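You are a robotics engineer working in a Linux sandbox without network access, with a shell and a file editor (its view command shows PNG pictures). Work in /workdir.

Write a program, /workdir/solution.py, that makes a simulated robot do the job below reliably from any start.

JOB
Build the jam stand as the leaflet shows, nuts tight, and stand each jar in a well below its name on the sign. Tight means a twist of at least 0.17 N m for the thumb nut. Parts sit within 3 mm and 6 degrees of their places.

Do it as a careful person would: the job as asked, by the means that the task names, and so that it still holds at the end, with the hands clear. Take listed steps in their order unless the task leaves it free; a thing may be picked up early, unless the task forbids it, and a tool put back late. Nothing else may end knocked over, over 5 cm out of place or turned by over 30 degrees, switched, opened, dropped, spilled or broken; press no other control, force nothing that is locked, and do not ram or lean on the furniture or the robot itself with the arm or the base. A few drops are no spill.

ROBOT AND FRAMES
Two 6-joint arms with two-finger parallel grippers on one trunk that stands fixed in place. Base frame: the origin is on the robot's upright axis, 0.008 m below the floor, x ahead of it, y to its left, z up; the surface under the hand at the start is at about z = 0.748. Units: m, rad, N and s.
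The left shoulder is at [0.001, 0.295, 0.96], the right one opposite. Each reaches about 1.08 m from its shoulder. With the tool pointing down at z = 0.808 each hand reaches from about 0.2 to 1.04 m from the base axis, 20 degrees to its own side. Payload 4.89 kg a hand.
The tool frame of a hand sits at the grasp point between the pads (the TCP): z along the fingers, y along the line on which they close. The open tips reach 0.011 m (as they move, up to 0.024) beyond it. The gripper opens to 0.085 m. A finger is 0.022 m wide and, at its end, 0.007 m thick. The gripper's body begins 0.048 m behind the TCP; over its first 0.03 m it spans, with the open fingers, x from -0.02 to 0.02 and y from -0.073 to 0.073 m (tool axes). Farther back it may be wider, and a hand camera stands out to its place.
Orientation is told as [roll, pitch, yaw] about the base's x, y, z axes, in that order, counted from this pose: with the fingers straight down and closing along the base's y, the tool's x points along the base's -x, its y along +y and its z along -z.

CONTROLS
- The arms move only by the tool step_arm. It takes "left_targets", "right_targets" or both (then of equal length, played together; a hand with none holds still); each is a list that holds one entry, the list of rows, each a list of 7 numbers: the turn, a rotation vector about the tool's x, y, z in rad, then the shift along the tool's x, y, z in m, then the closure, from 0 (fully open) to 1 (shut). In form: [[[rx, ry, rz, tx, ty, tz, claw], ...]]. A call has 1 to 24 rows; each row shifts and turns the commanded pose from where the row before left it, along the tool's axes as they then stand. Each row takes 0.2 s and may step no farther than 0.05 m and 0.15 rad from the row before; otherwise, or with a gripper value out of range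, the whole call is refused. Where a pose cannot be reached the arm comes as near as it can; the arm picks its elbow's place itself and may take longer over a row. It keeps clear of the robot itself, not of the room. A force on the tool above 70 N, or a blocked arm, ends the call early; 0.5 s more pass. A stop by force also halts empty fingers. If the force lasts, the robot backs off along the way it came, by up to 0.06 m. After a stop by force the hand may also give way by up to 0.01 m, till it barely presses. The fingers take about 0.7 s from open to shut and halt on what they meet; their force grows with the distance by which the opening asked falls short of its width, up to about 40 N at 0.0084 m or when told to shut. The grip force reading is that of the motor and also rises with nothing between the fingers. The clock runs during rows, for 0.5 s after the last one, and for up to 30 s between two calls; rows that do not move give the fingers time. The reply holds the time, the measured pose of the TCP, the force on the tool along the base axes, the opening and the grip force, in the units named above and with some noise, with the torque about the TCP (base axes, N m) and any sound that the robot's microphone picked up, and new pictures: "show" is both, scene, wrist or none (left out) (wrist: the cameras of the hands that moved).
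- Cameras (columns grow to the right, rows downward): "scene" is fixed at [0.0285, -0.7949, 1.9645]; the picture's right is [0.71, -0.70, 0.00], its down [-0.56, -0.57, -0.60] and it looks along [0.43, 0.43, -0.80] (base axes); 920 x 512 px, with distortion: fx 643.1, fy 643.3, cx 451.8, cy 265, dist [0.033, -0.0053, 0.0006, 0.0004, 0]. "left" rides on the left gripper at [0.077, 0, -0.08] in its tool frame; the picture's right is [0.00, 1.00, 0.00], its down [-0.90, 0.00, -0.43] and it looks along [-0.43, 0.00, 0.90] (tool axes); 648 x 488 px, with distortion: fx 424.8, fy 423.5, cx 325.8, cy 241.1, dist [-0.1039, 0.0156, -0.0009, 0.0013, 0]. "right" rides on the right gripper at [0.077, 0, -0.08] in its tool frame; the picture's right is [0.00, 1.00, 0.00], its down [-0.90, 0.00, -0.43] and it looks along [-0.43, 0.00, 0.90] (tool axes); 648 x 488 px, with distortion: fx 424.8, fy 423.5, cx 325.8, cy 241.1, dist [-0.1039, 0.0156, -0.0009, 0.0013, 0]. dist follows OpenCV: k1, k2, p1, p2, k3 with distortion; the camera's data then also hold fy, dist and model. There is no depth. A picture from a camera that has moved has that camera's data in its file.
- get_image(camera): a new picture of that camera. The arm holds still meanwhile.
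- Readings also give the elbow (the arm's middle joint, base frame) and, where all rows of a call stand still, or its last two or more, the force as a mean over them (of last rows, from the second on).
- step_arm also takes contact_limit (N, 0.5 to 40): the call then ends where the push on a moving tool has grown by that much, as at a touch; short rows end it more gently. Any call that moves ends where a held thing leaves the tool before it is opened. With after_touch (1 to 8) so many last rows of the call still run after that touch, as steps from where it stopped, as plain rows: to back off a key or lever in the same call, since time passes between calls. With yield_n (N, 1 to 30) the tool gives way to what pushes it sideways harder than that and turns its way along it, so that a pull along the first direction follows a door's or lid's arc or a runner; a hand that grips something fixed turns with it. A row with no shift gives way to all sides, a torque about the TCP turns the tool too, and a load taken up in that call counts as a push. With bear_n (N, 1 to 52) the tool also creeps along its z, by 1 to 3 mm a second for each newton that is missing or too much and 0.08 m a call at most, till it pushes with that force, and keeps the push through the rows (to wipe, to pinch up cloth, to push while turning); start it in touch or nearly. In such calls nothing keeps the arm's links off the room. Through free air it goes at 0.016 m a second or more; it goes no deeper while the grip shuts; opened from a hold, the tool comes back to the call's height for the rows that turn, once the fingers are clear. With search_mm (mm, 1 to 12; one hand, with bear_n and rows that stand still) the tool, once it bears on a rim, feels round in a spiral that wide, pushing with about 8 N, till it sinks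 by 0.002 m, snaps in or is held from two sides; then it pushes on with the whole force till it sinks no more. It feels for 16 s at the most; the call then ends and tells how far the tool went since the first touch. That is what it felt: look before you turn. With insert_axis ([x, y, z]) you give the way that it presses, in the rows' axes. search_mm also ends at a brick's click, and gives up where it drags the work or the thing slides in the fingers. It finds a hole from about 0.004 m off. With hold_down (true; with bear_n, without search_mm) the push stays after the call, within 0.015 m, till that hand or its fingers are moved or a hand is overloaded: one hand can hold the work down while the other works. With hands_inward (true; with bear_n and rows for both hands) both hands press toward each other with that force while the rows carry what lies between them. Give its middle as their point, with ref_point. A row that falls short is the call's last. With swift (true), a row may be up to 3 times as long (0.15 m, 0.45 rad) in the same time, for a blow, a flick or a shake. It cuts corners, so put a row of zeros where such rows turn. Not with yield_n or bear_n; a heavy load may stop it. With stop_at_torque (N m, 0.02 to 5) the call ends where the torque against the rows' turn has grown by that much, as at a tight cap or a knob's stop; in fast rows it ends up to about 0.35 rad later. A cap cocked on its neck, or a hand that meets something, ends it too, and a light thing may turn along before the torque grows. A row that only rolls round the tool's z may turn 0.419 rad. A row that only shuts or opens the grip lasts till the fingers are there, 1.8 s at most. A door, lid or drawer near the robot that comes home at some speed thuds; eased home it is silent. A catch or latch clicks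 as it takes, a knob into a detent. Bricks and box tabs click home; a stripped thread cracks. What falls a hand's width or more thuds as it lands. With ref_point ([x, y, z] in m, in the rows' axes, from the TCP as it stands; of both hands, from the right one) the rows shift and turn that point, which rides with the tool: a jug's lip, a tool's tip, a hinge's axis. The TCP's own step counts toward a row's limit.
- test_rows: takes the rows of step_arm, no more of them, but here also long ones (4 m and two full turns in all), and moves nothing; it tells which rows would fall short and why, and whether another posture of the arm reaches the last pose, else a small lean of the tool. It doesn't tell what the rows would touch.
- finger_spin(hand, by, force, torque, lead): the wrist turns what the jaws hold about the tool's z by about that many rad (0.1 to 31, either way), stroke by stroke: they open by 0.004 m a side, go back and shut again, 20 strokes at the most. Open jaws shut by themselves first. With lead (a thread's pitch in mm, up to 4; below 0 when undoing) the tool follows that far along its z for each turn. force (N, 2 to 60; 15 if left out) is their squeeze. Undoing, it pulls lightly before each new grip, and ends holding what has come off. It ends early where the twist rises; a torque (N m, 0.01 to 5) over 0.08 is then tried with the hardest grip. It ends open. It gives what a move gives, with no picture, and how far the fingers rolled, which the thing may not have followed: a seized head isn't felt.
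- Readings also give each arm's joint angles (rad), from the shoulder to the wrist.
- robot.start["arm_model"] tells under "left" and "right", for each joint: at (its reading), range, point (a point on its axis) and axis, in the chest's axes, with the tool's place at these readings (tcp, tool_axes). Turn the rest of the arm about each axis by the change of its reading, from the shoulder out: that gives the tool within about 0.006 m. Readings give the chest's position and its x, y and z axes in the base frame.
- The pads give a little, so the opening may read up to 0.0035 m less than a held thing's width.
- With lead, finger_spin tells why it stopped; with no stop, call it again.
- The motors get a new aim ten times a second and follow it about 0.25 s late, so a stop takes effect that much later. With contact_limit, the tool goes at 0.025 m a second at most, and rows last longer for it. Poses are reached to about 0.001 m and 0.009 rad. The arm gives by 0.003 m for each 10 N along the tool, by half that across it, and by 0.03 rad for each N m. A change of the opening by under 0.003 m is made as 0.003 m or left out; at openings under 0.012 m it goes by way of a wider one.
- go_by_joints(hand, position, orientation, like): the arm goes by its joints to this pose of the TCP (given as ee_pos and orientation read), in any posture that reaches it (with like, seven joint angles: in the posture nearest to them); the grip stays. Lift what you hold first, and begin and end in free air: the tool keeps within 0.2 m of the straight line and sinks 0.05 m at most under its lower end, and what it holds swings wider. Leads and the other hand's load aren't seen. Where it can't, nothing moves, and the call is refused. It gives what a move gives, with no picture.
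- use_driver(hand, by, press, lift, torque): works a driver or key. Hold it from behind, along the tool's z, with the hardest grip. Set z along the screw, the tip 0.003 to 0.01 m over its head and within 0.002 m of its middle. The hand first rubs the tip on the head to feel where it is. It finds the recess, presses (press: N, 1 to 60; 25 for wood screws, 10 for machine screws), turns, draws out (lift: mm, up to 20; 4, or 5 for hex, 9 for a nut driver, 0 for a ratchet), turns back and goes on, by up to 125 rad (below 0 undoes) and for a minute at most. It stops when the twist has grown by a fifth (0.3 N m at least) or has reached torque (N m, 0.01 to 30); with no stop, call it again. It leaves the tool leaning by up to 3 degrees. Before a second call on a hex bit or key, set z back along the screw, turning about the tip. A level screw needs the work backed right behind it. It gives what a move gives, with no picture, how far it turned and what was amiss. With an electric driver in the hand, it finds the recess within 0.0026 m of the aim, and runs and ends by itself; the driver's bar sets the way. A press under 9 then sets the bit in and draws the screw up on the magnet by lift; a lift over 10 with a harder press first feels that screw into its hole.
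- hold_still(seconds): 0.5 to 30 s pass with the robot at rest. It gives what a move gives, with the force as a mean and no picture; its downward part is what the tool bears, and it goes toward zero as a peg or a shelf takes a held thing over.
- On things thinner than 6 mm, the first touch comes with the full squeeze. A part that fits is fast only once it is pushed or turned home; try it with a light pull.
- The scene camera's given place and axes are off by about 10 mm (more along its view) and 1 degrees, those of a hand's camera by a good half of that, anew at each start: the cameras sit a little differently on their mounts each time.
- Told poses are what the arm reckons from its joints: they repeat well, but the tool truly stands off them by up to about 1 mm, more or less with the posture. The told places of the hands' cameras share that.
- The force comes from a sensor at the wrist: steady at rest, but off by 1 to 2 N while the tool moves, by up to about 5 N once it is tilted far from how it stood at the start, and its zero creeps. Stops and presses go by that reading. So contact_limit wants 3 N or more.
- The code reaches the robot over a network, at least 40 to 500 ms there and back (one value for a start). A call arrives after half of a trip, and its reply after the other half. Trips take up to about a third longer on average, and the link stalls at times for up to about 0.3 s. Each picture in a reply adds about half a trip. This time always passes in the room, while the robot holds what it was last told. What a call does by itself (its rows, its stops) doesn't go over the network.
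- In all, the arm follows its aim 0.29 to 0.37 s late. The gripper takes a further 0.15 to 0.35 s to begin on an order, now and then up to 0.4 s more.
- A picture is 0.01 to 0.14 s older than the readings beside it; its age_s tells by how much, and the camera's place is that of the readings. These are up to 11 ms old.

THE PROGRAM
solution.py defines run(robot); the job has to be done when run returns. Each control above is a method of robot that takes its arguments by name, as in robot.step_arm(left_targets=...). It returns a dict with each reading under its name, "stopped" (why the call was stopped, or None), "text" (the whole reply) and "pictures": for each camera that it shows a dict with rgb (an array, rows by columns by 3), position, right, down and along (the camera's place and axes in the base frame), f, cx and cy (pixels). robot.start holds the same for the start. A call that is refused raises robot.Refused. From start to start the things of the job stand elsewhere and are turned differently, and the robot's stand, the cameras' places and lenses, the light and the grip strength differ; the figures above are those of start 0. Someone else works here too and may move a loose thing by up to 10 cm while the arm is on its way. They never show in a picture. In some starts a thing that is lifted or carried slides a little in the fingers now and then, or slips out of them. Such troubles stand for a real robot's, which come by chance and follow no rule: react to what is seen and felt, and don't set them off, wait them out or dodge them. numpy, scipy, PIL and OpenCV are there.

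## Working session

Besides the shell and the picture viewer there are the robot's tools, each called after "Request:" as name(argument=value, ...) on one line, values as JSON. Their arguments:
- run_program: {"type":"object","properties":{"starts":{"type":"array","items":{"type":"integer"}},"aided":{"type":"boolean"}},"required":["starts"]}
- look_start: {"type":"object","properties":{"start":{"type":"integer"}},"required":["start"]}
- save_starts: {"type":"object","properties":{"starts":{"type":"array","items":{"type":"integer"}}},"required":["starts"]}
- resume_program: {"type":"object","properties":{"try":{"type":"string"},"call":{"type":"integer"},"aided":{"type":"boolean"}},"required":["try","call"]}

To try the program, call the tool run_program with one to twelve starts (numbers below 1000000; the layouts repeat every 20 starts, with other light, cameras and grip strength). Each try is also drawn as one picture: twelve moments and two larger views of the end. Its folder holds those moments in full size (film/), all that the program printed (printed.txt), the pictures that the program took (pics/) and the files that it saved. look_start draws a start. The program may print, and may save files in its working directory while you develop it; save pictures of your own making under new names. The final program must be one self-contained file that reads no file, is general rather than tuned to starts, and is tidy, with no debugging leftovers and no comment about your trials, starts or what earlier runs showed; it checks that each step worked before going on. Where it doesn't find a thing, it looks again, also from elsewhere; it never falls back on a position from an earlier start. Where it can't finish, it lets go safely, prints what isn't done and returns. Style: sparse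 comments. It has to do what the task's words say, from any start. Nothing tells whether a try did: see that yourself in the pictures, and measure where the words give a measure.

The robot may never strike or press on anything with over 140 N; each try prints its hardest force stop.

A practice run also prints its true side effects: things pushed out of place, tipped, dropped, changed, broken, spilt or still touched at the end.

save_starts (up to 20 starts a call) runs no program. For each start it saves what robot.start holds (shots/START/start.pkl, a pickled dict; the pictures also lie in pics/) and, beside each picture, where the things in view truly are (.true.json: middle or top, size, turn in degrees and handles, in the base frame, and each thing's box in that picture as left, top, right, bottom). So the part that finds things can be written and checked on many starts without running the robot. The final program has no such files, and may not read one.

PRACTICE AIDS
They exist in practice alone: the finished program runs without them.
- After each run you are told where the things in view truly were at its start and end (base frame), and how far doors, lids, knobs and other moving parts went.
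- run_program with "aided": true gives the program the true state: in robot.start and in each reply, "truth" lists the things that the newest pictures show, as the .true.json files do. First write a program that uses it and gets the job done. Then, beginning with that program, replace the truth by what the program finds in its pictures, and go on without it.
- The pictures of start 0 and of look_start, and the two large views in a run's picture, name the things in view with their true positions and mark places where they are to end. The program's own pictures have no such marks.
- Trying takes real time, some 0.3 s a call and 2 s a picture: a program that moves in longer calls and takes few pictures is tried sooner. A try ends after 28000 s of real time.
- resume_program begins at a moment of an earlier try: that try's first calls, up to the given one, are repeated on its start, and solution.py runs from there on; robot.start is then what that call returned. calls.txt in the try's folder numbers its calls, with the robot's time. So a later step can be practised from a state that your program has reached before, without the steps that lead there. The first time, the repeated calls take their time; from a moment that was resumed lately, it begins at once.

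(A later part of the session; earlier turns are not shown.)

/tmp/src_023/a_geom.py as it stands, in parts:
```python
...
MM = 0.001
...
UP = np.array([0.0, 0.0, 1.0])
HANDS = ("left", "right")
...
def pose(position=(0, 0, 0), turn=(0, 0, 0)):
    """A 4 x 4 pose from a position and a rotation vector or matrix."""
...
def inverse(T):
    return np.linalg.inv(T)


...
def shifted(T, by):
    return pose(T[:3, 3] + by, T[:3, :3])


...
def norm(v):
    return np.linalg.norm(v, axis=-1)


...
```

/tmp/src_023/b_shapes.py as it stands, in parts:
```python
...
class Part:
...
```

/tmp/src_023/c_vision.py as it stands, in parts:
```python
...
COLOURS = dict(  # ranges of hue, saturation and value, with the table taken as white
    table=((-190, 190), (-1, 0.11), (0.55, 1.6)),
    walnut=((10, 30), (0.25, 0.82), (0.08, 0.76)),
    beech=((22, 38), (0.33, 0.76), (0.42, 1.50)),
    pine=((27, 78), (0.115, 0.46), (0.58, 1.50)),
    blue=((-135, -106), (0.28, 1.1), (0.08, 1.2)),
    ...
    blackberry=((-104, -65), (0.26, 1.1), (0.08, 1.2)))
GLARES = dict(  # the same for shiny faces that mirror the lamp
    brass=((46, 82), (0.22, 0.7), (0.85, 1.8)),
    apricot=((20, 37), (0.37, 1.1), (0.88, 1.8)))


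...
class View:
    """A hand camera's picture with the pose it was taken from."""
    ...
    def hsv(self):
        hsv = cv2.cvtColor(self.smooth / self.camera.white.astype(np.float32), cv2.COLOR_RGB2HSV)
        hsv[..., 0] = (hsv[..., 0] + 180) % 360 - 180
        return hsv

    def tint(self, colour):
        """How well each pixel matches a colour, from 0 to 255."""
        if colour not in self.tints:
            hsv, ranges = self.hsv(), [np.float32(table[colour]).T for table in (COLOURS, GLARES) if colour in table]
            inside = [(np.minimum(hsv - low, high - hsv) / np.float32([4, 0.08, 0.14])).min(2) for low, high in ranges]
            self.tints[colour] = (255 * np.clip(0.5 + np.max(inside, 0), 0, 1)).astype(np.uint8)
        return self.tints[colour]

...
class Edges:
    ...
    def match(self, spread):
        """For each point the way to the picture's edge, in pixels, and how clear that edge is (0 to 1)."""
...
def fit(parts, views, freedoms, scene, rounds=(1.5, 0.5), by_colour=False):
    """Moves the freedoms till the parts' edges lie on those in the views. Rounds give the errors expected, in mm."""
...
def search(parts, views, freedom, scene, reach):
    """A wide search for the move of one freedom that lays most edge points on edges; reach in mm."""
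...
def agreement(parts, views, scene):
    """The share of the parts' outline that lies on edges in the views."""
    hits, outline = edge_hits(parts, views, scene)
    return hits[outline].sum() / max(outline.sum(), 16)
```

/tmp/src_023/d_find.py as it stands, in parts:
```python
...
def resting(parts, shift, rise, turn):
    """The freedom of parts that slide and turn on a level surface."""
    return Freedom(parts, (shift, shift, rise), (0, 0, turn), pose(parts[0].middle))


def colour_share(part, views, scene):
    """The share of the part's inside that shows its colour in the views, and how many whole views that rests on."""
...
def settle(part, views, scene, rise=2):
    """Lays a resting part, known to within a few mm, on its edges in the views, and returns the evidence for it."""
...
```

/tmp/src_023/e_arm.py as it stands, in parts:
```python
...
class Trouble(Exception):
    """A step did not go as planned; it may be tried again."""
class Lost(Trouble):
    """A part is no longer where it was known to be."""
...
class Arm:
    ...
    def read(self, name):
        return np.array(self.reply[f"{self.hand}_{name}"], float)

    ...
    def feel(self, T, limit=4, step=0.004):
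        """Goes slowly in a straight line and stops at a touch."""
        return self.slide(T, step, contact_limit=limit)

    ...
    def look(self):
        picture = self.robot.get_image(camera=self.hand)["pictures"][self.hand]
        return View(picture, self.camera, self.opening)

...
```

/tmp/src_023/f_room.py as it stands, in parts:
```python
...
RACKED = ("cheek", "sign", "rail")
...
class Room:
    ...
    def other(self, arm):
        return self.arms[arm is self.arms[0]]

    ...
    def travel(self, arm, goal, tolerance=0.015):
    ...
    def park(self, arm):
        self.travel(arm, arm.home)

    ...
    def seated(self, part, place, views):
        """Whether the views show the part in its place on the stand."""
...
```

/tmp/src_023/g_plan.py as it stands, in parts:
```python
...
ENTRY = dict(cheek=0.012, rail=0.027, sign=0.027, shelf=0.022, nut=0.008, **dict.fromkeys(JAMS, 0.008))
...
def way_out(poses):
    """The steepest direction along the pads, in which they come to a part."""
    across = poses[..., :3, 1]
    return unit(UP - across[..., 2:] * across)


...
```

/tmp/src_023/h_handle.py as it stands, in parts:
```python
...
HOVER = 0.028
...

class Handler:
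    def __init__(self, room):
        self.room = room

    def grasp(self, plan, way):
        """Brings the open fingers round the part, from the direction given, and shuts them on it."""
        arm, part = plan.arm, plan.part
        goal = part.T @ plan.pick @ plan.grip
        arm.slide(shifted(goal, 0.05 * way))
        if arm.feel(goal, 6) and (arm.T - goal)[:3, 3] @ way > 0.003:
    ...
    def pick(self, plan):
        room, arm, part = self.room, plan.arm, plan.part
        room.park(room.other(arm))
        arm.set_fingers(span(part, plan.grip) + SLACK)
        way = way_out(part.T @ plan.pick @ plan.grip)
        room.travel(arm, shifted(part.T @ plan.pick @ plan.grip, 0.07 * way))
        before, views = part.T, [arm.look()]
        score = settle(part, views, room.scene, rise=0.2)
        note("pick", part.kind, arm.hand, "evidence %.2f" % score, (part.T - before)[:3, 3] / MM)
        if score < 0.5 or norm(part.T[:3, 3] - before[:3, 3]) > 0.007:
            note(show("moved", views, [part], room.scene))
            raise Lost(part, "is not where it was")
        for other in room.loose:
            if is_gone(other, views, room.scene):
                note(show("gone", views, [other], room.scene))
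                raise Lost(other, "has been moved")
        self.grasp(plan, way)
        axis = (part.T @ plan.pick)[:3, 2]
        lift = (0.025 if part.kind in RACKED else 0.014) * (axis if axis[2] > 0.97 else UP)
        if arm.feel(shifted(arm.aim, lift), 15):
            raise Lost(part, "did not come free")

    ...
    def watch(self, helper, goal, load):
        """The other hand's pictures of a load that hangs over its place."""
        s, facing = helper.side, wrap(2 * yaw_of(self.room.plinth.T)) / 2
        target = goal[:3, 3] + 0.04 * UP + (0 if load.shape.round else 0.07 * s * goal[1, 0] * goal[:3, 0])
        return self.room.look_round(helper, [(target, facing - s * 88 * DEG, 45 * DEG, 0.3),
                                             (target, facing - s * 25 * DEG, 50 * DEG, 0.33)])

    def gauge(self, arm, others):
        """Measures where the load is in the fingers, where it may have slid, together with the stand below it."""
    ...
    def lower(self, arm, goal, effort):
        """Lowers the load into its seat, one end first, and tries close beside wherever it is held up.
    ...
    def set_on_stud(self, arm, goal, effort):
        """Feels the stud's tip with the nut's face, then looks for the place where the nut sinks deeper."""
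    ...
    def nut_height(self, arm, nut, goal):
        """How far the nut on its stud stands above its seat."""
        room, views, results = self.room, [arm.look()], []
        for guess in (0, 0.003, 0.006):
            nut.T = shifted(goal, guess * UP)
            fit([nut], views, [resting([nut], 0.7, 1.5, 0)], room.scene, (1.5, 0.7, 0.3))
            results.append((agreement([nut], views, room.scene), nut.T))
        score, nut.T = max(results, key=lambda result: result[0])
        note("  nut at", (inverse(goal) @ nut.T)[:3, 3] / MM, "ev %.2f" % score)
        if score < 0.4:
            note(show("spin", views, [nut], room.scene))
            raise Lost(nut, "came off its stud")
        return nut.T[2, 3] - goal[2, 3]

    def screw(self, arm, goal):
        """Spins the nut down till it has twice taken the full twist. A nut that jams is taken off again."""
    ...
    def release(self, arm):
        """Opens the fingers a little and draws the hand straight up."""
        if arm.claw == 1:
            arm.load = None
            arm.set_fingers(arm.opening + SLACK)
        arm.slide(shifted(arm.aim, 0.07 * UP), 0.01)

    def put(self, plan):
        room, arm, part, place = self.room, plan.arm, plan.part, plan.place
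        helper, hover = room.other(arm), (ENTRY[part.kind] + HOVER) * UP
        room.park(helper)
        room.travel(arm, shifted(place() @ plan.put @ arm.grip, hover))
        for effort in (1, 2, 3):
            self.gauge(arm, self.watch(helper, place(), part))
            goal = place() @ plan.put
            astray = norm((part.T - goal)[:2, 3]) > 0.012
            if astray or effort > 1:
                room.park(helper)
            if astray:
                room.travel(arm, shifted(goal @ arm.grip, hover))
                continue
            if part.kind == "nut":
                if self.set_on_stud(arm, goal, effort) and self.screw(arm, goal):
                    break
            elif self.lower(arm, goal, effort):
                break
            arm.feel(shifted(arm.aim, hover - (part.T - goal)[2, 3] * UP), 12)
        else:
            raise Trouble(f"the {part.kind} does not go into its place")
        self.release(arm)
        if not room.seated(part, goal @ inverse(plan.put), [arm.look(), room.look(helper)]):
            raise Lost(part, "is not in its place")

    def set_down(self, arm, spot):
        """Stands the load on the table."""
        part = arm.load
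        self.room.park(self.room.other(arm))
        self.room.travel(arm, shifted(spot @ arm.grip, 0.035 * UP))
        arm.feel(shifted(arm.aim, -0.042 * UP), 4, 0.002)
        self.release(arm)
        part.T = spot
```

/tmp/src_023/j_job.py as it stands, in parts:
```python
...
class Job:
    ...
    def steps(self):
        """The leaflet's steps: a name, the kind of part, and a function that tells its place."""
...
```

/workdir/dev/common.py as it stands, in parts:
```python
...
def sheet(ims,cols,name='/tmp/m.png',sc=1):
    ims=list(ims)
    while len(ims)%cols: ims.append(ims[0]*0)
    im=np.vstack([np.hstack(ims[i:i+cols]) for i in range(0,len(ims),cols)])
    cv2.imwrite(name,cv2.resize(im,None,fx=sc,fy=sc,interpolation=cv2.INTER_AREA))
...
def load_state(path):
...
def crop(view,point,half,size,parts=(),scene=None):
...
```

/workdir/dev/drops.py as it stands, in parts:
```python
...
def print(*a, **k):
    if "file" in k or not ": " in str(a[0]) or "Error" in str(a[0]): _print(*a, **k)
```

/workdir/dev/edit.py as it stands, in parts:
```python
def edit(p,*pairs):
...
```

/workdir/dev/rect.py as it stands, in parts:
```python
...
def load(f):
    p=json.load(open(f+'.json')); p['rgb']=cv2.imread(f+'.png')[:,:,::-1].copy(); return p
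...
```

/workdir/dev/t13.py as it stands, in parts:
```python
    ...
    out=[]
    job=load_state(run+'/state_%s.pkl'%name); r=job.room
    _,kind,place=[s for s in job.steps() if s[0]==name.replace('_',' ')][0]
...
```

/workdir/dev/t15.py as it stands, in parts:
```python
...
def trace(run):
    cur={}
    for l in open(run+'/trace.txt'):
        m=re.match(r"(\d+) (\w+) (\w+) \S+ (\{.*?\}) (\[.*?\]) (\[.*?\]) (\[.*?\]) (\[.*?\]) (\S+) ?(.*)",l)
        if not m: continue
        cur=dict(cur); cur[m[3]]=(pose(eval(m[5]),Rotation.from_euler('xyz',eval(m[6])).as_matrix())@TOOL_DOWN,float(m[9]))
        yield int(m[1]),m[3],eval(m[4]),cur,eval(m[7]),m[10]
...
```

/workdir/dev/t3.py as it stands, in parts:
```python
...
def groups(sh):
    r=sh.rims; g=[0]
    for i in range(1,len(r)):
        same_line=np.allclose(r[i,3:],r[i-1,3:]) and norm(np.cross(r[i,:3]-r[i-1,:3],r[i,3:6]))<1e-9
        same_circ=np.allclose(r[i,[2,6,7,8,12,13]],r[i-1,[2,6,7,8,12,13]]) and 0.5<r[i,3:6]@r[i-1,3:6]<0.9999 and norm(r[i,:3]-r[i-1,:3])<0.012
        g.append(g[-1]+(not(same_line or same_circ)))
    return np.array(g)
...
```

View /workdir/runs/023_start100/film.png

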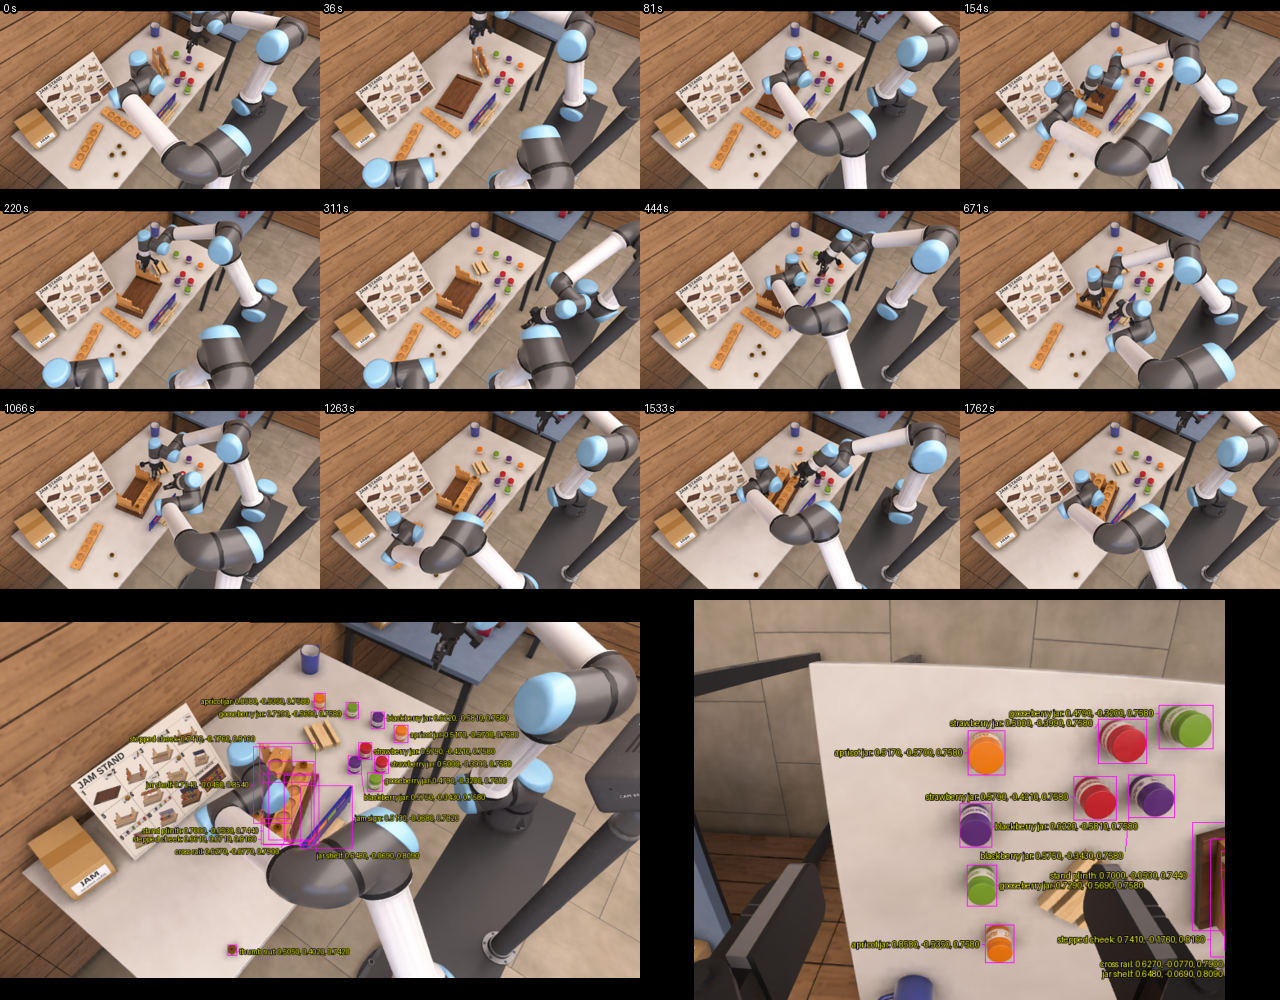

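```bash
cd /workdir && grep -n "finger_spin" runs/023_start100/trace.txt | cut -c1-420; cat > /tmp/q.py <<'E'
import cv2,numpy as np,glob
a=cv2.imread('/workdir/runs/023_start100/v0431_spin.jpg')
cv2.imwrite('/tmp/m.png',cv2.resize(a[40:400,100:560],None,fx=2,fy=2,interpolation=cv2.INTER_CUBIC))
E
python /tmp/q.py; grep -h "nut at" runs/02[123]*/log.txt | sed 's/.*ev //' | sort | uniq -c | head -20
```

```text
221:280 finger_spin right 670.9 {'hand': 'right', 'by': 31, 'force': 15, 'torque': 0.28, 'lead': 1.0} [0.6545, 0.0122, 0.8367] [-0.004, -0.009, -2.168] [1.0, -0.8, -0.9] [0.1, 0.18, 0.01] 0.0377 fingers rolled: 18.326 | strokes: 7
223:283 finger_spin right 736.1 {'hand': 'right', 'by': 31, 'force': 15, 'torque': 0.28, 'lead': 1.0} [0.6539, 0.0121, 0.8356] [0.002, 0.007, -2.164] [0.8, -1.0, -0.6] [0.13, 0.15, -0.03] 0.0377 fingers rolled: 15.708 | strokes: 6
225:286 finger_spin right 816.2 {'hand': 'right', 'by': 31, 'force': 15, 'torque': 0.28, 'lead': 1.0} [0.6543, 0.0113, 0.8362] [-0.005, 0.0, -1.025] [0.7, -0.5, -0.5] [0.06, 0.11, 0.0] 0.0377 fingers rolled: 11.432 | strokes: 8
227:289 finger_spin right 897.4 {'hand': 'right', 'by': 31, 'force': 15, 'torque': 0.28, 'lead': 1.0} [0.6544, 0.0111, 0.8361] [-0.004, 0.0, -0.588] [0.2, -1.0, -1.0] [0.12, 0.08, 0.01] 0.0377 fingers rolled: 9.669 | strokes: 8
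229:292 finger_spin right 911.2 {'hand': 'right', 'by': 3, 'force': 15, 'torque': 0.22400000000000003, 'lead': 1.0} [0.654, 0.0114, 0.837] [0.002, -0.002, -0.618] [0.6, -0.9, -0.5] [0.1, 0.11, -0.01] 0.0366 fingers rolled: 0.0 | strokes: 2 | stopped: the twist at the wrist rose to the torque asked for
231:295 finger_spin right 925.2 {'hand': 'right', 'by': 3, 'force': 15, 'torque': 0.22400000000000003, 'lead': 1.0} [0.6532, 0.0119, 0.8371] [0.002, -0.002, -0.634] [0.8, -0.9, -0.6] [0.1, 0.16, -0.01] 0.0377 fingers rolled: 0.0 | strokes: 2 | stopped: the twist at the wrist rose to the torque asked for
260:331 finger_spin right 1065.9 {'hand': 'right', 'by': 31, 'force': 15, 'torque': 0.28, 'lead': 1.0} [0.7004, -0.2441, 0.8373] [-0.009, -0.016, -2.62] [0.3, -1.1, -0.8] [0.13, 0.08, -0.02] 0.0377 fingers rolled: 18.5 | strokes: 7
262:334 finger_spin right 1132.3 {'hand': 'right', 'by': 31, 'force': 15, 'torque': 0.28, 'lead': 1.0} [0.7007, -0.2443, 0.8373] [0.005, -0.002, -2.611] [0.3, -1.1, -0.4] [0.14, 0.1, 0.01] 0.0377 fingers rolled: 15.708 | strokes: 6
264:337 finger_spin right 1197.5 {'hand': 'right', 'by': 31, 'force': 15, 'torque': 0.28, 'lead': 1.0} [0.7009, -0.2445, 0.8351] [0.0, 0.009, 1.655] [0.0, -1.0, -1.0] [0.12, 0.03, -0.03] 0.0377 fingers rolled: 8.063 | strokes: 7 | stopped: the twist at the wrist rose to the torque asked for
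266:340 finger_spin right 1209.6 {'hand': 'right', 'by': 3, 'force': 15, 'torque': 0.28, 'lead': 1.0} [0.7007, -0.2445, 0.8358] [-0.002, -0.003, -1.346] [0.4, -0.9, -1.2] [0.11, 0.09, -0.02] 0.0366 fingers rolled: 3.002 | strokes: 2
268:343 finger_spin right 1237.3 {'hand': 'right', 'by': 3, 'force': 15, 'torque': 0.28, 'lead': 1.0} [0.7012, -0.2444, 0.8364] [0.002, 0.003, 0.087] [0.1, -1.4, -0.8] [0.19, 0.05, -0.01] 0.0377 fingers rolled: 1.676 | strokes: 3 | stopped: the twist at the wrist rose to the torque asked for
336:424 finger_spin left 1466.9 {'hand': 'left', 'by': 31, 'force': 15, 'torque': 0.28, 'lead': 1.0} [0.7284, 0.0244, 0.886] [0.009, 0.011, -2.965] [1.1, -0.6, 0.3] [0.05, 0.17, 0.01] 0.0381 fingers rolled: 18.326 | strokes: 7
338:427 finger_spin left 1533.3 {'hand': 'left', 'by': 31, 'force': 15, 'torque': 0.28, 'lead': 1.0} [0.7283, 0.0247, 0.888] [0.005, 0.011, -2.962] [1.1, -0.7, 0.4] [0.06, 0.17, 0.0] 0.0381 fingers rolled: 15.708 | strokes: 6
340:430 finger_spin left 1603.9 {'hand': 'left', 'by': 31, 'force': 15, 'torque': 0.28, 'lead': 1.0} [0.7294, 0.0251, 0.8882] [0.003, -0.009, -2.956] [1.0, -1.0, 0.3] [0.08, 0.16, -0.02] 0.0377 fingers rolled: 12.584 | strokes: 7
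      1 0.39
      1 0.68
      2 0.82
      4 0.84
      4 0.87
      8 0.89
      6 0.90
     35 0.92
     44 0.95
     84 0.97
     72 1.00
```

View /tmp/m.png

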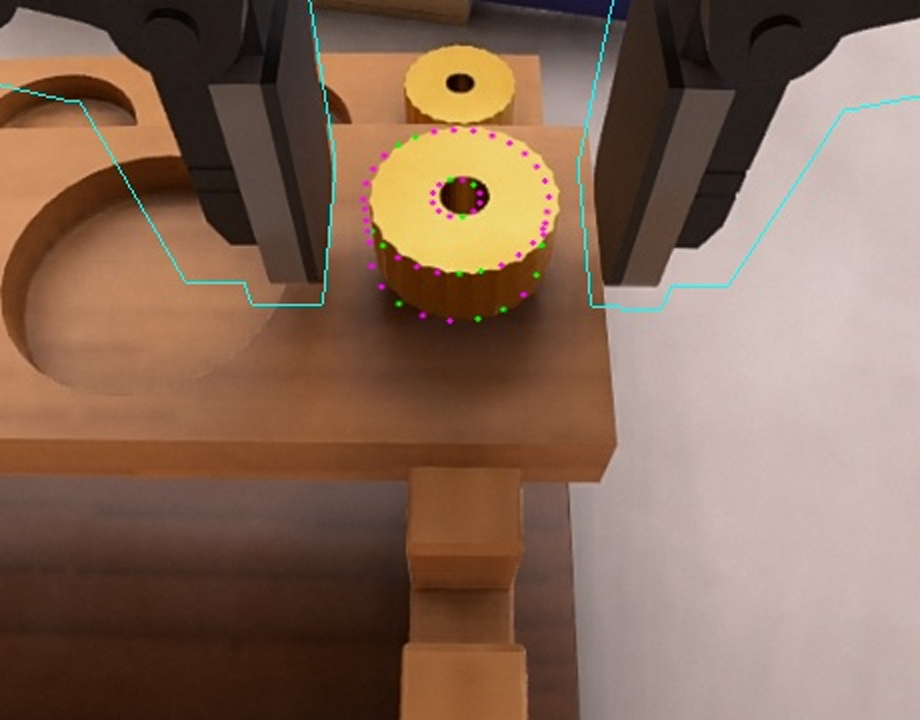

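```bash
cd /workdir && for s in 100 85 87 96; do echo "## $s"; grep -v "^     \.\|stand \[" runs/023_start$s/log.txt | grep -B4 -A6 "^!!" | cut -c1-170 | head -$([ $s = 100 ] && echo 12 || echo 24); done; ls runs/023_start100/pics | sed -n '150,156p'; grep -n "get_image" runs/023_start100/calls.txt | sed -n '73,75p'
```

```text
## 100
  placed [ 0.23  0.29 -0.  ] ev 1.00 1.00
-- rail call 126 cpu 34
== rail left cost 15.6 tilt 0 [ 0.    0.   41.39]  t 230.0
pick rail left evidence 1.00 [-1.17  3.49  0.15]
!! rail the rail or something beside it was in the fingers' way
  found 153 rail [0.473, -0.069, 0.752] [-0. -0.  1.] 0.88
-- rail 153 call 153 cpu 46
== rail left cost 17.2 tilt 8 [ 1.86  0.   42.68]  t 344.2
pick rail left evidence 1.00 [-0.34  1.45 -0.06]
  closed 0.0081 [-0.3  -0.9   1.    0.04  0.03  0.03] 24.9
  gauge 3 slid [0.6  0.21 1.13] [ 0.31 -0.    0.02] ev [0.85] 0.77
--
## 85
-- lower left nut call 223 cpu 39
== nut left cost 10.0 tilt 0 [ 0.    0.   26.93]  t 457.5
pick nut left evidence 1.00 [-0.11 -0.37  0.08]
  closed 0.0 [ 0.4  -1.2   0.6   0.19  0.06  0.  ] 22.3
!! lower left nut the nut was not between the fingers
  found 249 nut [0.935, 0.165, 0.753] [-0. -0.  1.] 0.99
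-- lower left nut 249 call 249 cpu 47
== nut left cost 14.3 tilt 0 [ 0.    0.   26.93]  t 582.3
pick nut left evidence 0.97 [0.14 0.03 0.14]
  closed 0.025 [ 0.2  -0.8   0.7   0.13  0.02  0.02] 29.8
  gauge 3 slid [ 0.46  0.06 -0.13] [ 0.05 -0.66  0.  ] ev [0.91] 0.92
## 87
-- lower right nut call 267 cpu 42
== nut left cost 10.3 tilt 0 [ 0.    0.   26.93]  t 797.4
pick nut left evidence 0.73 [-0.59 -0.25  0.08]
  closed 0.024 [ 0.4   1.1   1.3  -0.11  0.06  0.01] 31.0
!! lower right nut the nut slipped out of the fingers
  found 295 nut [0.636, 0.115, 0.738] [0. 0. 1.] 0.97
-- lower right nut 295 call 295 cpu 50
== nut right cost 10.5 tilt 0 [ 0.    0.   26.93]  t 804.3
pick nut right evidence 0.97 [ 0.04 -0.44  0.25]
  closed 0.0 [-0.4  -0.4   0.6   0.05 -0.03  0.01] 22.7
!! lower right nut the nut was not between the fingers
  found 323 nut [0.606, 0.165, 0.737] [-0. -0.  1.] 0.97
-- lower right nut 323 call 323 cpu 59
== nut right cost 10.5 tilt 0 [ 0.    0.   26.93]  t 919.0
pick nut right evidence 1.00 [-0.1  -0.39  0.01]
  closed 0.0243 [ 0.5  -0.2   0.7   0.01  0.09  0.  ] 31.0
  gauge 3 slid [ 0.94  1.11 -0.41] [ 0.03 -0.79 -0.01] ev [0.84] 0.86
## 96
-- lower left nut call 228 cpu 40
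== nut left cost 10.1 tilt 0 [ 0.    0.   26.93]  t 492.4
pick nut left evidence 0.97 [ 1.18 -0.05  0.05]
  closed 0.0248 [ 0.    0.5   0.6  -0.06  0.02  0.  ] 22.6
!! lower left nut the nut slipped out of the fingers
  found 256 nut [0.62, 0.206, 0.754] [-0.  0.  1.] 0.97
-- lower left nut 256 call 256 cpu 48
== nut left cost 10.0 tilt 0 [ 0.    0.   26.93]  t 563.3
pick nut left evidence 1.00 [0.22 0.2  0.  ]
  closed 0.0248 [ 0.    0.5   0.2  -0.05  0.01 -0.01] 22.4
  gauge 3 slid [-0.06  0.28 -0.51] [ 0.03 -1.08 -0.02] ev [0.85] 0.92
--
-- upper shelf call 341 cpu 53
== shelf left cost 0.5 tilt 0 [ 0.    0.   21.11]  t 1103.8
pick shelf left evidence 1.00 [0.6  0.23 0.58]
  closed 0.058 [-1.    0.2   2.3  -0.01 -0.02  0.03] 22.8
!! upper shelf the shelf slipped out of the fingers
  found 369 shelf [0.761, 0.286, 0.753] [ 0. -0.  1.] 0.99
-- upper shelf 369 call 369 cpu 67
== shelf left cost 0.5 tilt 0 [ 0.    0.   21.11]  t 1175.7
pick shelf left evidence 1.00 [0.06 0.42 0.33]
  closed 0.058 [ 0.3   0.4   0.6  -0.06  0.03 -0.03] 22.9
  gauge 3 slid [-0.71  0.38 -0.58] [-0.01  0.05 -0.01] ev [0.91] 0.93
380_right.png
384_right.json
384_right.png
388_right.json
388_right.png
391_right.json
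391_right.png
335:335 1132.4 s get_image
338:338 1197.6 s get_image
341:341 1209.7 s get_image
```

```bash
cd /workdir && awk '$1>=128 && $1<=137' runs/023_start100/trace.txt | cut -c1-330; awk '$1>=156 && $1<=162' runs/023_start100/trace.txt | cut -c1-260; grep "^pick\|  stand\|gauge" runs/023_start100/log.txt | head -24 | cut -c1-140; grep survey runs/023_start100/log.txt | sed 's/np.float64//g' | cut -c1-900; sed -n '1,12p' runs/023_start100/calls.txt; ls runs/023_start100/pics | head -12
```

```text
128 step_arm left 277.4 {'left_targets': 2} [0.5901, -0.1878, 0.9183] [-0.002, -0.635, -0.257] [0.6, 0.2, -0.5] [-0.07, 0.06, 0.01] 0.0155 
129 step_arm left 281.6 {'left_targets': 17} [0.4553, -0.0675, 0.849] [0.169, -0.002, -1.581] [0.0, -0.1, 0.4] [0.0, 0.0, 0.01] 0.0155 
131 step_arm left 283.3 {'left_targets': 2} [0.4573, -0.0639, 0.8297] [0.169, 0.0, -1.581] [-0.2, -0.5, 0.6] [0.06, 0.0, 0.03] 0.0155 
132 step_arm left 286.9 {'left_targets': 16, 'contact_limit': 6} [0.4655, -0.0646, 0.7868] [0.171, 0.0, -1.581] [-0.1, 0.4, 2.7] [0.03, -0.04, 0.02] 0.0155 stopped in row 15 (left hand): the force on the tool changed by as much as was asked; the commanded pose now lies on the row's line, as far along as the tool got
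133 step_arm left 289.7 {'left_targets': 10} [0.4648, -0.064, 0.8565] [0.169, -0.002, -1.581] [0.1, -0.5, -0.6] [0.04, 0.0, 0.0] 0.0155 
134 step_arm left 295.1 {'left_targets': 23} [0.4477, 0.6006, 1.0999] [0.002, -0.005, 0.0] [-0.3, -0.8, 0.2] [0.1, -0.06, 0.0] 0.0155 
135 step_arm right 299.8 {'right_targets': 19} [0.4608, -0.0675, 1.099] [0.002, 0.309, 0.346] [0.5, -0.2, -0.4] [0.0, 0.11, -0.02] 0.0192 
136 step_arm right 301.7 {'right_targets': 2} [0.4608, -0.0676, 1.099] [0.002, 0.309, 0.352] [0.0, -0.6, 0.1] [0.06, 0.01, -0.01] 0.0851 
156 step_arm left 362.7 {'left_targets': 4} [0.4552, -0.0706, 0.8497] [0.18, 0.132, -1.55] [-0.2, -0.7, 0.7] [0.04, -0.01, 0.03] 0.0159 
158 step_arm left 364.9 {'left_targets': 5} [0.458, -0.0689, 0.8293] [0.18, 0.132, -1.55] [-0.1, -0.9, 0.5] [0.07, -0.01, 0.03] 0.0159 
159 step_arm left 368.9 {'left_targets': 16, 'contact_limit': 6} [0.4671, -0.0682, 0.7801] [0.18, 0.132, -1.55] [-0.2, -0.9, 0.7] [0.07, 0.0, 0.03] 0.0159 
160 step_arm left 370.4 {'left_targets': 2} [0.4671, -0.0682, 0.7802] [0.178, 0.133, -1.55] [-0.3, -0.9, 1.0] [0.04, 0.03, 0.03] 0.0081 
161 step_arm left 373.2 {'left_targets': 10, 'contact_limit': 15} [0.463, -0.0683, 0.8048] [0.18, 0.133, -1.55] [0.2, -0.7, -0.3] [0.06, 0.04, 0.01] 0.0081 
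162 step_arm left 379.0 {'left_targets': 24} [0.6562, -0.1214, 0.8621] [0.004, 0.134, -1.391] [0.1, -1.1, 0.4] [0.11, 0.01, 0.0] 0.0081 
pick cheek right evidence 1.00 [ 0.5  -0.09 -0.03]
  stand [-1.11 -0.99] 0.7677
  gauge 3 slid [-2.11 -0.77  0.88] [-0.52  0.11 -0.14] ev [0.98] 0.89
pick cheek right evidence 0.96 [ 0.07  0.25 -0.18]
  stand [-1.26  0.57] 0.8896
  gauge 3 slid [-1.07 -0.6   0.05] [-0.35  0.02 -0.06] ev [0.98] 0.98
pick rail left evidence 1.00 [-1.17  3.49  0.15]
pick rail left evidence 1.00 [-0.34  1.45 -0.06]
  stand [0.98 0.2 ] 0.8741
  gauge 3 slid [0.6  0.21 1.13] [ 0.31 -0.    0.02] ev [0.85] 0.77
pick shelf left evidence 0.89 [ 0.02 -0.55  0.32]
  stand [ 0.97 -0.35] 0.9118
  gauge 3 slid [ 0.91 -0.3  -0.33] [-0.01  0.16  0.09] ev [0.85] 0.88
pick nut right evidence 1.00 [ 0.91 -0.33  0.09]
  stand [-0.2  -1.24] 0.8518
  gauge 3 slid [-0.55  0.17 -0.4 ] [ 0.03 -0.67 -0.  ] ev [0.78 0.86] 0.85
pick nut right evidence 1.00 [ 0.54 -0.29  0.11]
  stand [-1.25  0.48] 0.8609
  gauge 3 slid [ 0.11  0.11 -0.48] [ 0.02 -0.81 -0.01] ev [0.74 0.76 0.73 0.3 ] 0.85
pick shelf left evidence 1.00 [-0.41 -0.14  0.39]
  stand [ 0.77 -0.22] 0.9393
  gauge 3 slid [ 0.38  0.2  -0.26] [-0.07 -0.18  0.06] ev [0.87] 0.97
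pick nut left evidence 0.97 [ 0.32 -0.96  0.06]
  stand [ 1.21 -0.71] 0.8147
survey [('plinth', [0.7313, -0.1074, 0.7338], (0.99)), ('shelf', [0.7591, 0.3631, 0.7344], (0.99)), ('shelf', [0.7011, 0.1304, 0.7342], (0.99)), ('strawberry', [0.579, -0.4215, 0.734], (0.96)), ('strawberry', [0.4993, -0.3995, 0.7344], (0.95)), ('gooseberry', [0.7287, -0.5694, 0.7337], (0.98)), ('gooseberry', [0.4785, -0.3204, 0.7343], (0.94)), ('blackberry', [0.5752, -0.3431, 0.734], (0.98)), ('blackberry', [0.622, -0.5813, 0.734], (0.98)), ('cheek', [0.7696, -0.3769, 0.7391], (0.9)), ('cheek', [0.7404, -0.4224, 0.7391], (0.91)), ('sign', [0.5133, -0.0683, 0.7392], (0.91)), ('rail', [0.4735, -0.0682, 0.7398], (0.79)), ('apricot', [0.5164, -0.5714, 0.733], (0.95)), ('apricot', [0.8591, -0.5357, 0.7329], (0.9)), ('nut', [0.5492, 0.2815, 0.7344], (1.0)), ('nut', [0.5993, 0.2623, 0.7344], (0.98)), ('nut', [0.5984, 0.3287, 0.7345], (0.99)), ('nut', [0.5044, 0.4021, 0.7348], (0.97))]
1 3.0 s step_arm
2 4.2 s step_arm
3 6.5 s step_arm
4 6.6 s get_image
5 9.4 s step_arm
6 9.5 s get_image
7 12.4 s step_arm
8 12.5 s get_image
9 15.3 s step_arm
10 15.6 s get_image
11 18.4 s step_arm
12 18.5 s get_image
000_left.json
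000_left.png
000_right.json
000_right.png
000_scene.json
000_scene.png
005_left.json
005_left.png
007_left.json
007_left.png
010_left.json
010_left.png
```

```bash
cd /workdir && cat > dev/marg.py <<'E'
import sys,re,collections,numpy as np
D=collections.defaultdict(list)
for run in sys.argv[1:]:
    kind=None
    for l in open(run+'/log.txt'):
        w=l.split()
        if l.startswith('=='): kind=w[1]
        elif l.startswith('pick'): D['pick',kind].append(float(w[4]))
        elif l.startswith('  placed'): D['placed',kind].append((float(w[-1])+float(w[-2]))/2)
        elif l.startswith('  stand'): D['stand',kind if kind in('cheek','rail','shelf','nut','sign') else 'jar'].append(float(w[-1]))
        elif l.startswith('  gauge'): D['gauge',kind].append(max([float(x) for x in re.search(r'ev \[(.*?)\]',l).group(1).split()] or [0]))
for k in sorted(D): v=np.sort(D[k]); print(*k,len(v),v[:7].round(2).tolist(),round(np.median(v),2))
E
python dev/marg.py runs/022_* runs/023_start{83,84,85,86,87,93,96}
```

```text
gauge apricot 28 [0.69, 0.69, 0.71, 0.75, 0.78, 0.79, 0.81] 0.84
gauge blackberry 28 [0.74, 0.77, 0.8, 0.81, 0.81, 0.83, 0.84] 0.86
gauge cheek 31 [0.93, 0.94, 0.94, 0.94, 0.95, 0.95, 0.95] 0.96
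gauge gooseberry 28 [0.72, 0.8, 0.8, 0.81, 0.81, 0.82, 0.82] 0.86
gauge nut 72 [0.67, 0.76, 0.77, 0.78, 0.8, 0.81, 0.82] 0.87
gauge rail 15 [0.67, 0.81, 0.81, 0.84, 0.86, 0.87, 0.92] 0.92
gauge shelf 29 [0.79, 0.8, 0.82, 0.83, 0.83, 0.83, 0.84] 0.89
gauge sign 14 [0.8, 0.8, 0.83, 0.84, 0.89, 0.91, 0.92] 0.93
gauge strawberry 28 [0.74, 0.75, 0.78, 0.79, 0.81, 0.81, 0.81] 0.86
pick apricot 28 [0.85, 0.86, 0.92, 0.92, 0.92, 0.94, 0.94] 0.97
pick blackberry 29 [0.0, 0.92, 0.92, 0.94, 0.94, 0.94, 0.95] 0.98
pick cheek 30 [0.96, 0.96, 0.96, 0.97, 0.98, 0.99, 0.99] 1.0
pick gooseberry 29 [0.86, 0.94, 0.94, 0.94, 0.94, 0.94, 0.94] 0.96
pick nut 76 [0.62, 0.64, 0.73, 0.74, 0.76, 0.8, 0.84] 1.0
pick rail 15 [0.98, 0.98, 1.0, 1.0, 1.0, 1.0, 1.0] 1.0
pick shelf 30 [0.92, 0.99, 1.0, 1.0, 1.0, 1.0, 1.0] 1.0
pick sign 14 [0.88, 0.88, 1.0, 1.0, 1.0, 1.0, 1.0] 1.0
pick strawberry 29 [0.92, 0.92, 0.92, 0.94, 0.94, 0.94, 0.94] 0.98
placed apricot 28 [0.91, 0.91, 0.93, 0.93, 0.94, 0.94, 0.94] 0.97
placed blackberry 28 [0.92, 0.92, 0.93, 0.94, 0.94, 0.96, 0.96] 0.97
placed cheek 30 [0.96, 0.97, 0.97, 0.97, 0.97, 0.98, 0.98] 0.98
placed gooseberry 28 [0.92, 0.93, 0.93, 0.94, 0.94, 0.94, 0.94] 0.97
placed nut 57 [0.72, 0.74, 0.76, 0.79, 0.8, 0.82, 0.82] 0.95
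placed rail 15 [0.96, 0.97, 0.97, 0.98, 0.98, 0.98, 0.98] 0.99
placed shelf 29 [0.96, 0.97, 0.97, 0.97, 0.97, 0.97, 0.98] 0.98
placed sign 14 [0.9, 0.95, 0.96, 0.97, 0.97, 0.98, 0.98] 0.98
placed strawberry 28 [0.81, 0.89, 0.89, 0.92, 0.93, 0.94, 0.94] 0.97
stand cheek 31 [0.76, 0.77, 0.84, 0.84, 0.86, 0.87, 0.87] 0.92
stand jar 112 [0.77, 0.78, 0.78, 0.79, 0.81, 0.82, 0.82] 0.91
stand nut 72 [0.81, 0.81, 0.82, 0.83, 0.84, 0.85, 0.85] 0.93
stand rail 15 [0.81, 0.82, 0.84, 0.85, 0.86, 0.86, 0.86] 0.87
stand shelf 29 [0.82, 0.87, 0.88, 0.88, 0.89, 0.89, 0.9] 0.92
stand sign 14 [0.85, 0.87, 0.87, 0.9, 0.91, 0.91, 0.92] 0.93
```

```bash
cd /workdir && cat >> dev/common.py <<'E'
def pic_calls(run):
    calls=[int(l.split()[0]) for l in open(run+'/calls.txt') if 'get_image' in l]
    return dict(zip(calls,sorted((f for f in glob.glob(run+'/pics/*.json') if '/000_' not in f),key=lambda f:int(f.split('/')[-1].split('_')[0]))))
def trace_of(run):
    import re
    out={}
    for l in open(run+'/trace.txt'):
        m=re.match(r'(\d+) (\w+) (\w+) ([\d.]+) (\{.*?\}) (\[.*?\]) (\[.*?\]) (\[.*?\]) (\[.*?\]) ([\d.e-]+)(.*)',l)
        if m: g=m.groups(); out[int(g[0])]=dict(name=g[1],hand=g[2],t=float(g[3]),kw=eval(g[4]),pos=np.array(eval(g[5])),rpy=np.array(eval(g[6])),f=np.array(eval(g[7])),opening=float(g[9]),text=g[10])
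    return out
def view_at(run,call,job,pc=None,tr=None):
    pc=pc or pic_calls(run); tr=tr or trace_of(run); f=pc[call]; h=f[:-5].split('_')[-1]
    d=json.load(open(f)); d['rgb']=cv2.imread(f[:-4]+'png')[:,:,::-1]
    op=tr[max(c for c in tr if c<call and tr[c]['hand']==h)]['opening']
    return View(d,job.room.arms[HANDS.index(h)].camera,op)
E
cat > /tmp/q.py <<'E'
exec(open('/workdir/dev/common.py').read())
res=[]
for run in sorted(glob.glob('runs/02[123]_*')):
    job=load_state(run+'/state_left_cheek.pkl'); pc=pic_calls(run); tr=trace_of(run); r=job.room
    for c in pc:
        if c+3 in tr and c+2 in tr and tr[c+2]['kw'].get('contact_limit')==6 and 0.022<tr[c+3]['opening']<0.027 and abs(tr[c+3]['rpy'][:2]).max()<0.03:
            v=view_at(run,c,job,pc,tr); p=Part('nut',pose(np.r_[tr[c+3]['pos'][:2],r.floor]))
            s=settle(p,[v],[p],0.2); res.append((s,agreement([p],[v],[p]),colour_share(p,[v],[p])[0],run[5:],c,crop(v,p.middle,0.022,200,[p])))
res.sort(key=lambda r:r[0])
print(len(res),np.sort([r[2] for r in res])[:20])
for r in res[:12]: print(np.array(r[:3]),r[3:5])
sheet([r[5] for r in res[:12]],6)
E
python /tmp/q.py
```

```text
110 [0.   0.01 0.16 0.41 0.44 0.48 0.48 0.49 0.52 0.52 0.54 0.59 0.6  0.6  0.61 0.68 0.7  0.71 0.72 0.73]
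[0.   0.54 0.  ] ('021_start57', 409)
[0.   0.26 0.01] ('023_start100', 454)
[0.12 0.53 0.16] ('021_start59', 481)
[0.59 1.   0.41] ('022_start73', 338)
[0.63 1.   0.44] ('022_start73', 435)
[0.69 1.   0.48] ('023_start87', 271)
[0.69 1.   0.48] ('021_start47', 528)
[0.7  1.   0.49] ('023_start87', 418)
[0.75 1.   0.52] ('022_start76', 431)
[0.75 1.   0.52] ('022_start76', 478)
[0.75 0.97 0.54] ('021_start47', 556)
[0.83 0.95 0.61] ('021_start59', 343)
```

View /tmp/m.png

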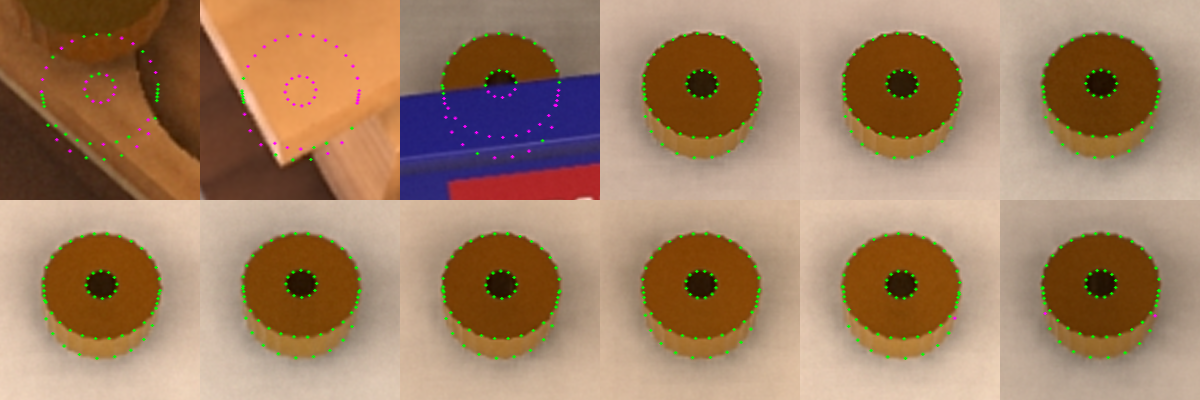

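```bash
cd /workdir && python - <<'E'
from dev.edit import edit
edit('src/c_vision.py',('''GLARES = dict(  # the same for shiny faces that mirror the lamp
    brass=((46, 82), (0.22, 0.7), (0.85, 1.8)),
    apricot=((20, 37), (0.37, 1.1), (0.88, 1.8)))
''','''SHEENS = dict(  # the same for shiny faces that mirror the lamp or the dark hand
    brass=[((46, 82), (0.22, 0.7), (0.85, 1.8)), ((26, 40), (0.86, 1.1), (0.20, 0.75))],
    apricot=[((20, 37), (0.37, 1.1), (0.88, 1.8))])
'''),('''            hsv, ranges = self.hsv(), [np.float32(table[colour]).T for table in (COLOURS, GLARES) if colour in table]
''','''            hsv, ranges = self.hsv(), np.float32([COLOURS[colour], *SHEENS.get(colour, ())]).swapaxes(1, 2)
'''))
edit('src/h_handle.py',('''        way = way_out(part.T @ plan.pick @ plan.grip)
''','''        way = way_out(part.T @ plan.pick @ plan.grip if part.shape.round else part.T @ plan.grip)
'''),('''        self.grasp(plan, way)
        axis = (part.T @ plan.pick)[:3, 2]
        lift = (0.025 if part.kind in RACKED else 0.014) * (axis if axis[2] > 0.97 else UP)
        if arm.feel(shifted(arm.aim, lift), 15):
''','''        self.grasp(plan, way)
        axis = (part.T @ plan.pick)[:3, 2]
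        lift = (0.025 if part.kind in RACKED else 0.014) * (axis if axis[2] > 0.97 else UP)
        if not on_its_stud(plan) and arm.feel(shifted(arm.aim, lift), 15):
'''),('''class Handler:
''','''def on_its_stud(plan):
    """Whether the part is a nut that may have taken its thread already, and so must not be pulled."""
    offset = inverse(plan.place()) @ plan.part.T
    return plan.part.kind == "nut" and norm(offset[:2, 3]) < 0.005 and abs(offset[2, 3]) < 0.012


class Handler:
'''),('''            nut.T = shifted(goal, guess * UP)
''','''            nut.T = shifted(goal, guess * UP)
            search([nut], views, resting([nut], 1.5, 0.7, 0), room.scene, 6)
'''),(('    def put(self, plan):','    def set_down'),'''    def insert(self, plan):
        """Carries the load to its place and works it in, with more effort at each attempt."""
        room, arm, part, place = self.room, plan.arm, plan.part, plan.place
        helper, hover = room.other(arm), (ENTRY[part.kind] + HOVER) * UP
        room.park(helper)
        room.travel(arm, shifted(place() @ plan.put @ arm.grip, hover))
        for effort in (1, 2, 3):
            self.gauge(arm, self.watch(helper, place(), part))
            goal = place() @ plan.put
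            astray = norm((part.T - goal)[:2, 3]) > 0.012
            if astray or effort > 1:
                room.park(helper)
            if astray:
                room.travel(arm, shifted(goal @ arm.grip, hover))
                continue
            if part.kind == "nut":
                if self.set_on_stud(arm, goal, effort) and self.screw(arm, goal):
                    return
            elif self.lower(arm, goal, effort):
                return
            arm.feel(shifted(arm.aim, hover - (part.T - goal)[2, 3] * UP), 12)
        raise Trouble(f"the {part.kind} does not go into its place")

    def put(self, plan):
        room, arm, part = self.room, plan.arm, plan.part
        if not (on_its_stud(plan) and self.screw(arm, plan.place())):
            self.insert(plan)
        self.release(arm)
        if part.kind != "nut" and not room.seated(part, plan.place(), [arm.look(), room.look(room.other(arm))]):
            raise Lost(part, "is not in its place")

'''))
E
cat dev/edit.py; grep -n "def set_down" -B3 -A3 src/h_handle.py; python /tmp/q.py | head -7
cat > dev/t17.py <<'E'
exec(open('/workdir/dev/common.py').read())
import re
res=[]; rng=np.random.default_rng(1)
for run in sys.argv[1:]:
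    job=load_state(run+'/state_left_cheek.pkl'); pc=pic_calls(run); tr=trace_of(run)
    logs=[[float(x) for x in re.search(r'\[(.*?)\]',l).group(1).split()] for l in open(run+'/log.txt') if l.startswith('  nut at')]
    spins=[c for c in tr if tr[c]['name']=='finger_spin' and tr[c]['kw']['by']>0]
    states={n:pickle.load(open(f,'rb'))['calls'] for n,k,_ in job.steps() if k=='nut' for f in glob.glob(run+'/state_%s.pkl'%n.replace(' ','_'))}
    for c,lg in zip(spins,logs):
        n=max((n for n in states if states[n]<c),key=states.get); job=load_state(run+'/state_%s.pkl'%n.replace(' ','_'))
        goal=[s[2] for s in job.steps() if s[0]==n][0](); v=view_at(run,c+1,job,pc,tr)
        a=rng.uniform(0,7); goal=shifted(goal,0.0015*np.array([np.cos(a),np.sin(a),0]))
        class A: look=lambda:v
        nut=Part('nut',goal)
        try: h=job.handler.nut_height(A,nut,goal)/MM
        except Lost: h=99
        res.append((agreement([nut],[v],job.room.scene),h-lg[2]))
res=np.array(res); print(len(res),np.sort(res[:,0])[:10],np.sort(res[:,1])[[0,1,2,3,4,len(res)//2,-5,-4,-3,-2,-1]])
E
python dev/t17.py runs/022_* runs/023_*
```

```text
def edit(p,*pairs):
    p='/workdir/'+p; s=open(p).read()
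    for a,b in pairs:
        if isinstance(a,tuple):
            i=s.index(a[0]); j=s.index(a[1],i) if a[1] else len(s); s=s[:i]+b+s[j:]
        else:
            assert s.count(a)==1,(p,a,s.count(a)); s=s.replace(a,b)
    open(p,'w').write(s)
246-        if part.kind != "nut" and not room.seated(part, plan.place(), [arm.look(), room.look(room.other(arm))]):
247-            raise Lost(part, "is not in its place")
248-
249:    def set_down(self, arm, spot):
250-        """Stands the load on the table."""
251-        part = arm.load
252-        self.room.park(self.room.other(arm))
110 [0.01 0.02 0.28 0.81 0.82 0.87 0.87 0.88 0.88 0.88 0.88 0.88 0.88 0.89 0.89 0.89 0.89 0.89 0.89 0.9 ]
[0.   0.26 0.01] ('023_start100', 454)
[0.02 0.49 0.02] ('021_start57', 409)
[0.21 0.53 0.28] ('021_start59', 481)
[0.95 0.95 0.94] ('021_start53', 375)
[0.95 0.95 0.9 ] ('021_start59', 343)
[0.97 0.97 0.96] ('022_start71', 271)
261 [0.84 0.84 0.84 0.87 0.87 0.87 0.87 0.89 0.89 0.89] [-1.65 -1.63 -1.41 -1.24 -1.21  0.17  1.23  1.3   1.47  1.88  2.21]
```

```bash
cd /workdir && cat > /tmp/q2.py <<'E'
exec(open('/workdir/dev/common.py').read())
import re
res=[]; rng=np.random.default_rng(1)
def height(goal,v,scene,s,r,rounds):
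    out=[]; nut=Part('nut',goal)
    for guess in (0,0.003,0.006):
        nut.T=shifted(goal,guess*UP)
        search([nut],[v],resting([nut],1.5,0.7,0),scene,6)
        fit([nut],[v],[resting([nut],s,r,0)],scene,rounds)
        out.append((agreement([nut],[v],scene),(nut.T-goal)[2,3]/MM))
    return max(out,key=lambda o:o[0])[1]
for run in sys.argv[1:]:
    job=load_state(run+'/state_left_cheek.pkl'); pc=pic_calls(run); tr=trace_of(run)
    logs=[[float(x) for x in re.search(r'\[(.*?)\]',l).group(1).split()] for l in open(run+'/log.txt') if l.startswith('  nut at')]
    spins=[c for c in tr if tr[c]['name']=='finger_spin' and tr[c]['kw']['by']>0]
    states={n:pickle.load(open(f,'rb'))['calls'] for n,k,_ in job.steps() if k=='nut' for f in glob.glob(run+'/state_%s.pkl'%n.replace(' ','_'))}
    last=None
    for c,lg in zip(spins,logs):
        n=max((n for n in states if states[n]<c),key=states.get); first=n!=last; last=n
        if 'torque asked' not in tr[c]['text'] and not first: continue
        job=load_state(run+'/state_%s.pkl'%n.replace(' ','_'))
        goal=[s[2] for s in job.steps() if s[0]==n][0](); v=view_at(run,c+1,job,pc,tr)
        res.append((first,lg[2],height(goal,v,job.room.scene,0.7,1.5,(1.5,.7,.3)),height(goal,v,job.room.scene,5,5,(1,.5,.3,.1))))
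res=np.array(res)
for f in (0,1):
  r=res[res[:,0]==f]; print(f,len(r)); print(np.percentile(r[:,1:],[0,5,25,50,75,95,100],axis=0).T)
E
python /tmp/q2.py runs/022_* runs/023_*
```

```text
0 118
[[0.19 0.44 0.8  1.06 1.41 1.71 2.23]
 [0.77 0.89 1.19 1.42 1.61 1.94 2.2 ]
 [0.74 0.92 1.16 1.31 1.47 1.7  1.89]]
1 60
[[2.46 3.43 4.01 4.39 4.6  4.93 5.7 ]
 [2.55 3.41 4.06 4.37 4.61 4.85 4.94]
 [3.91 4.06 4.3  4.47 4.61 4.89 5.37]]
```

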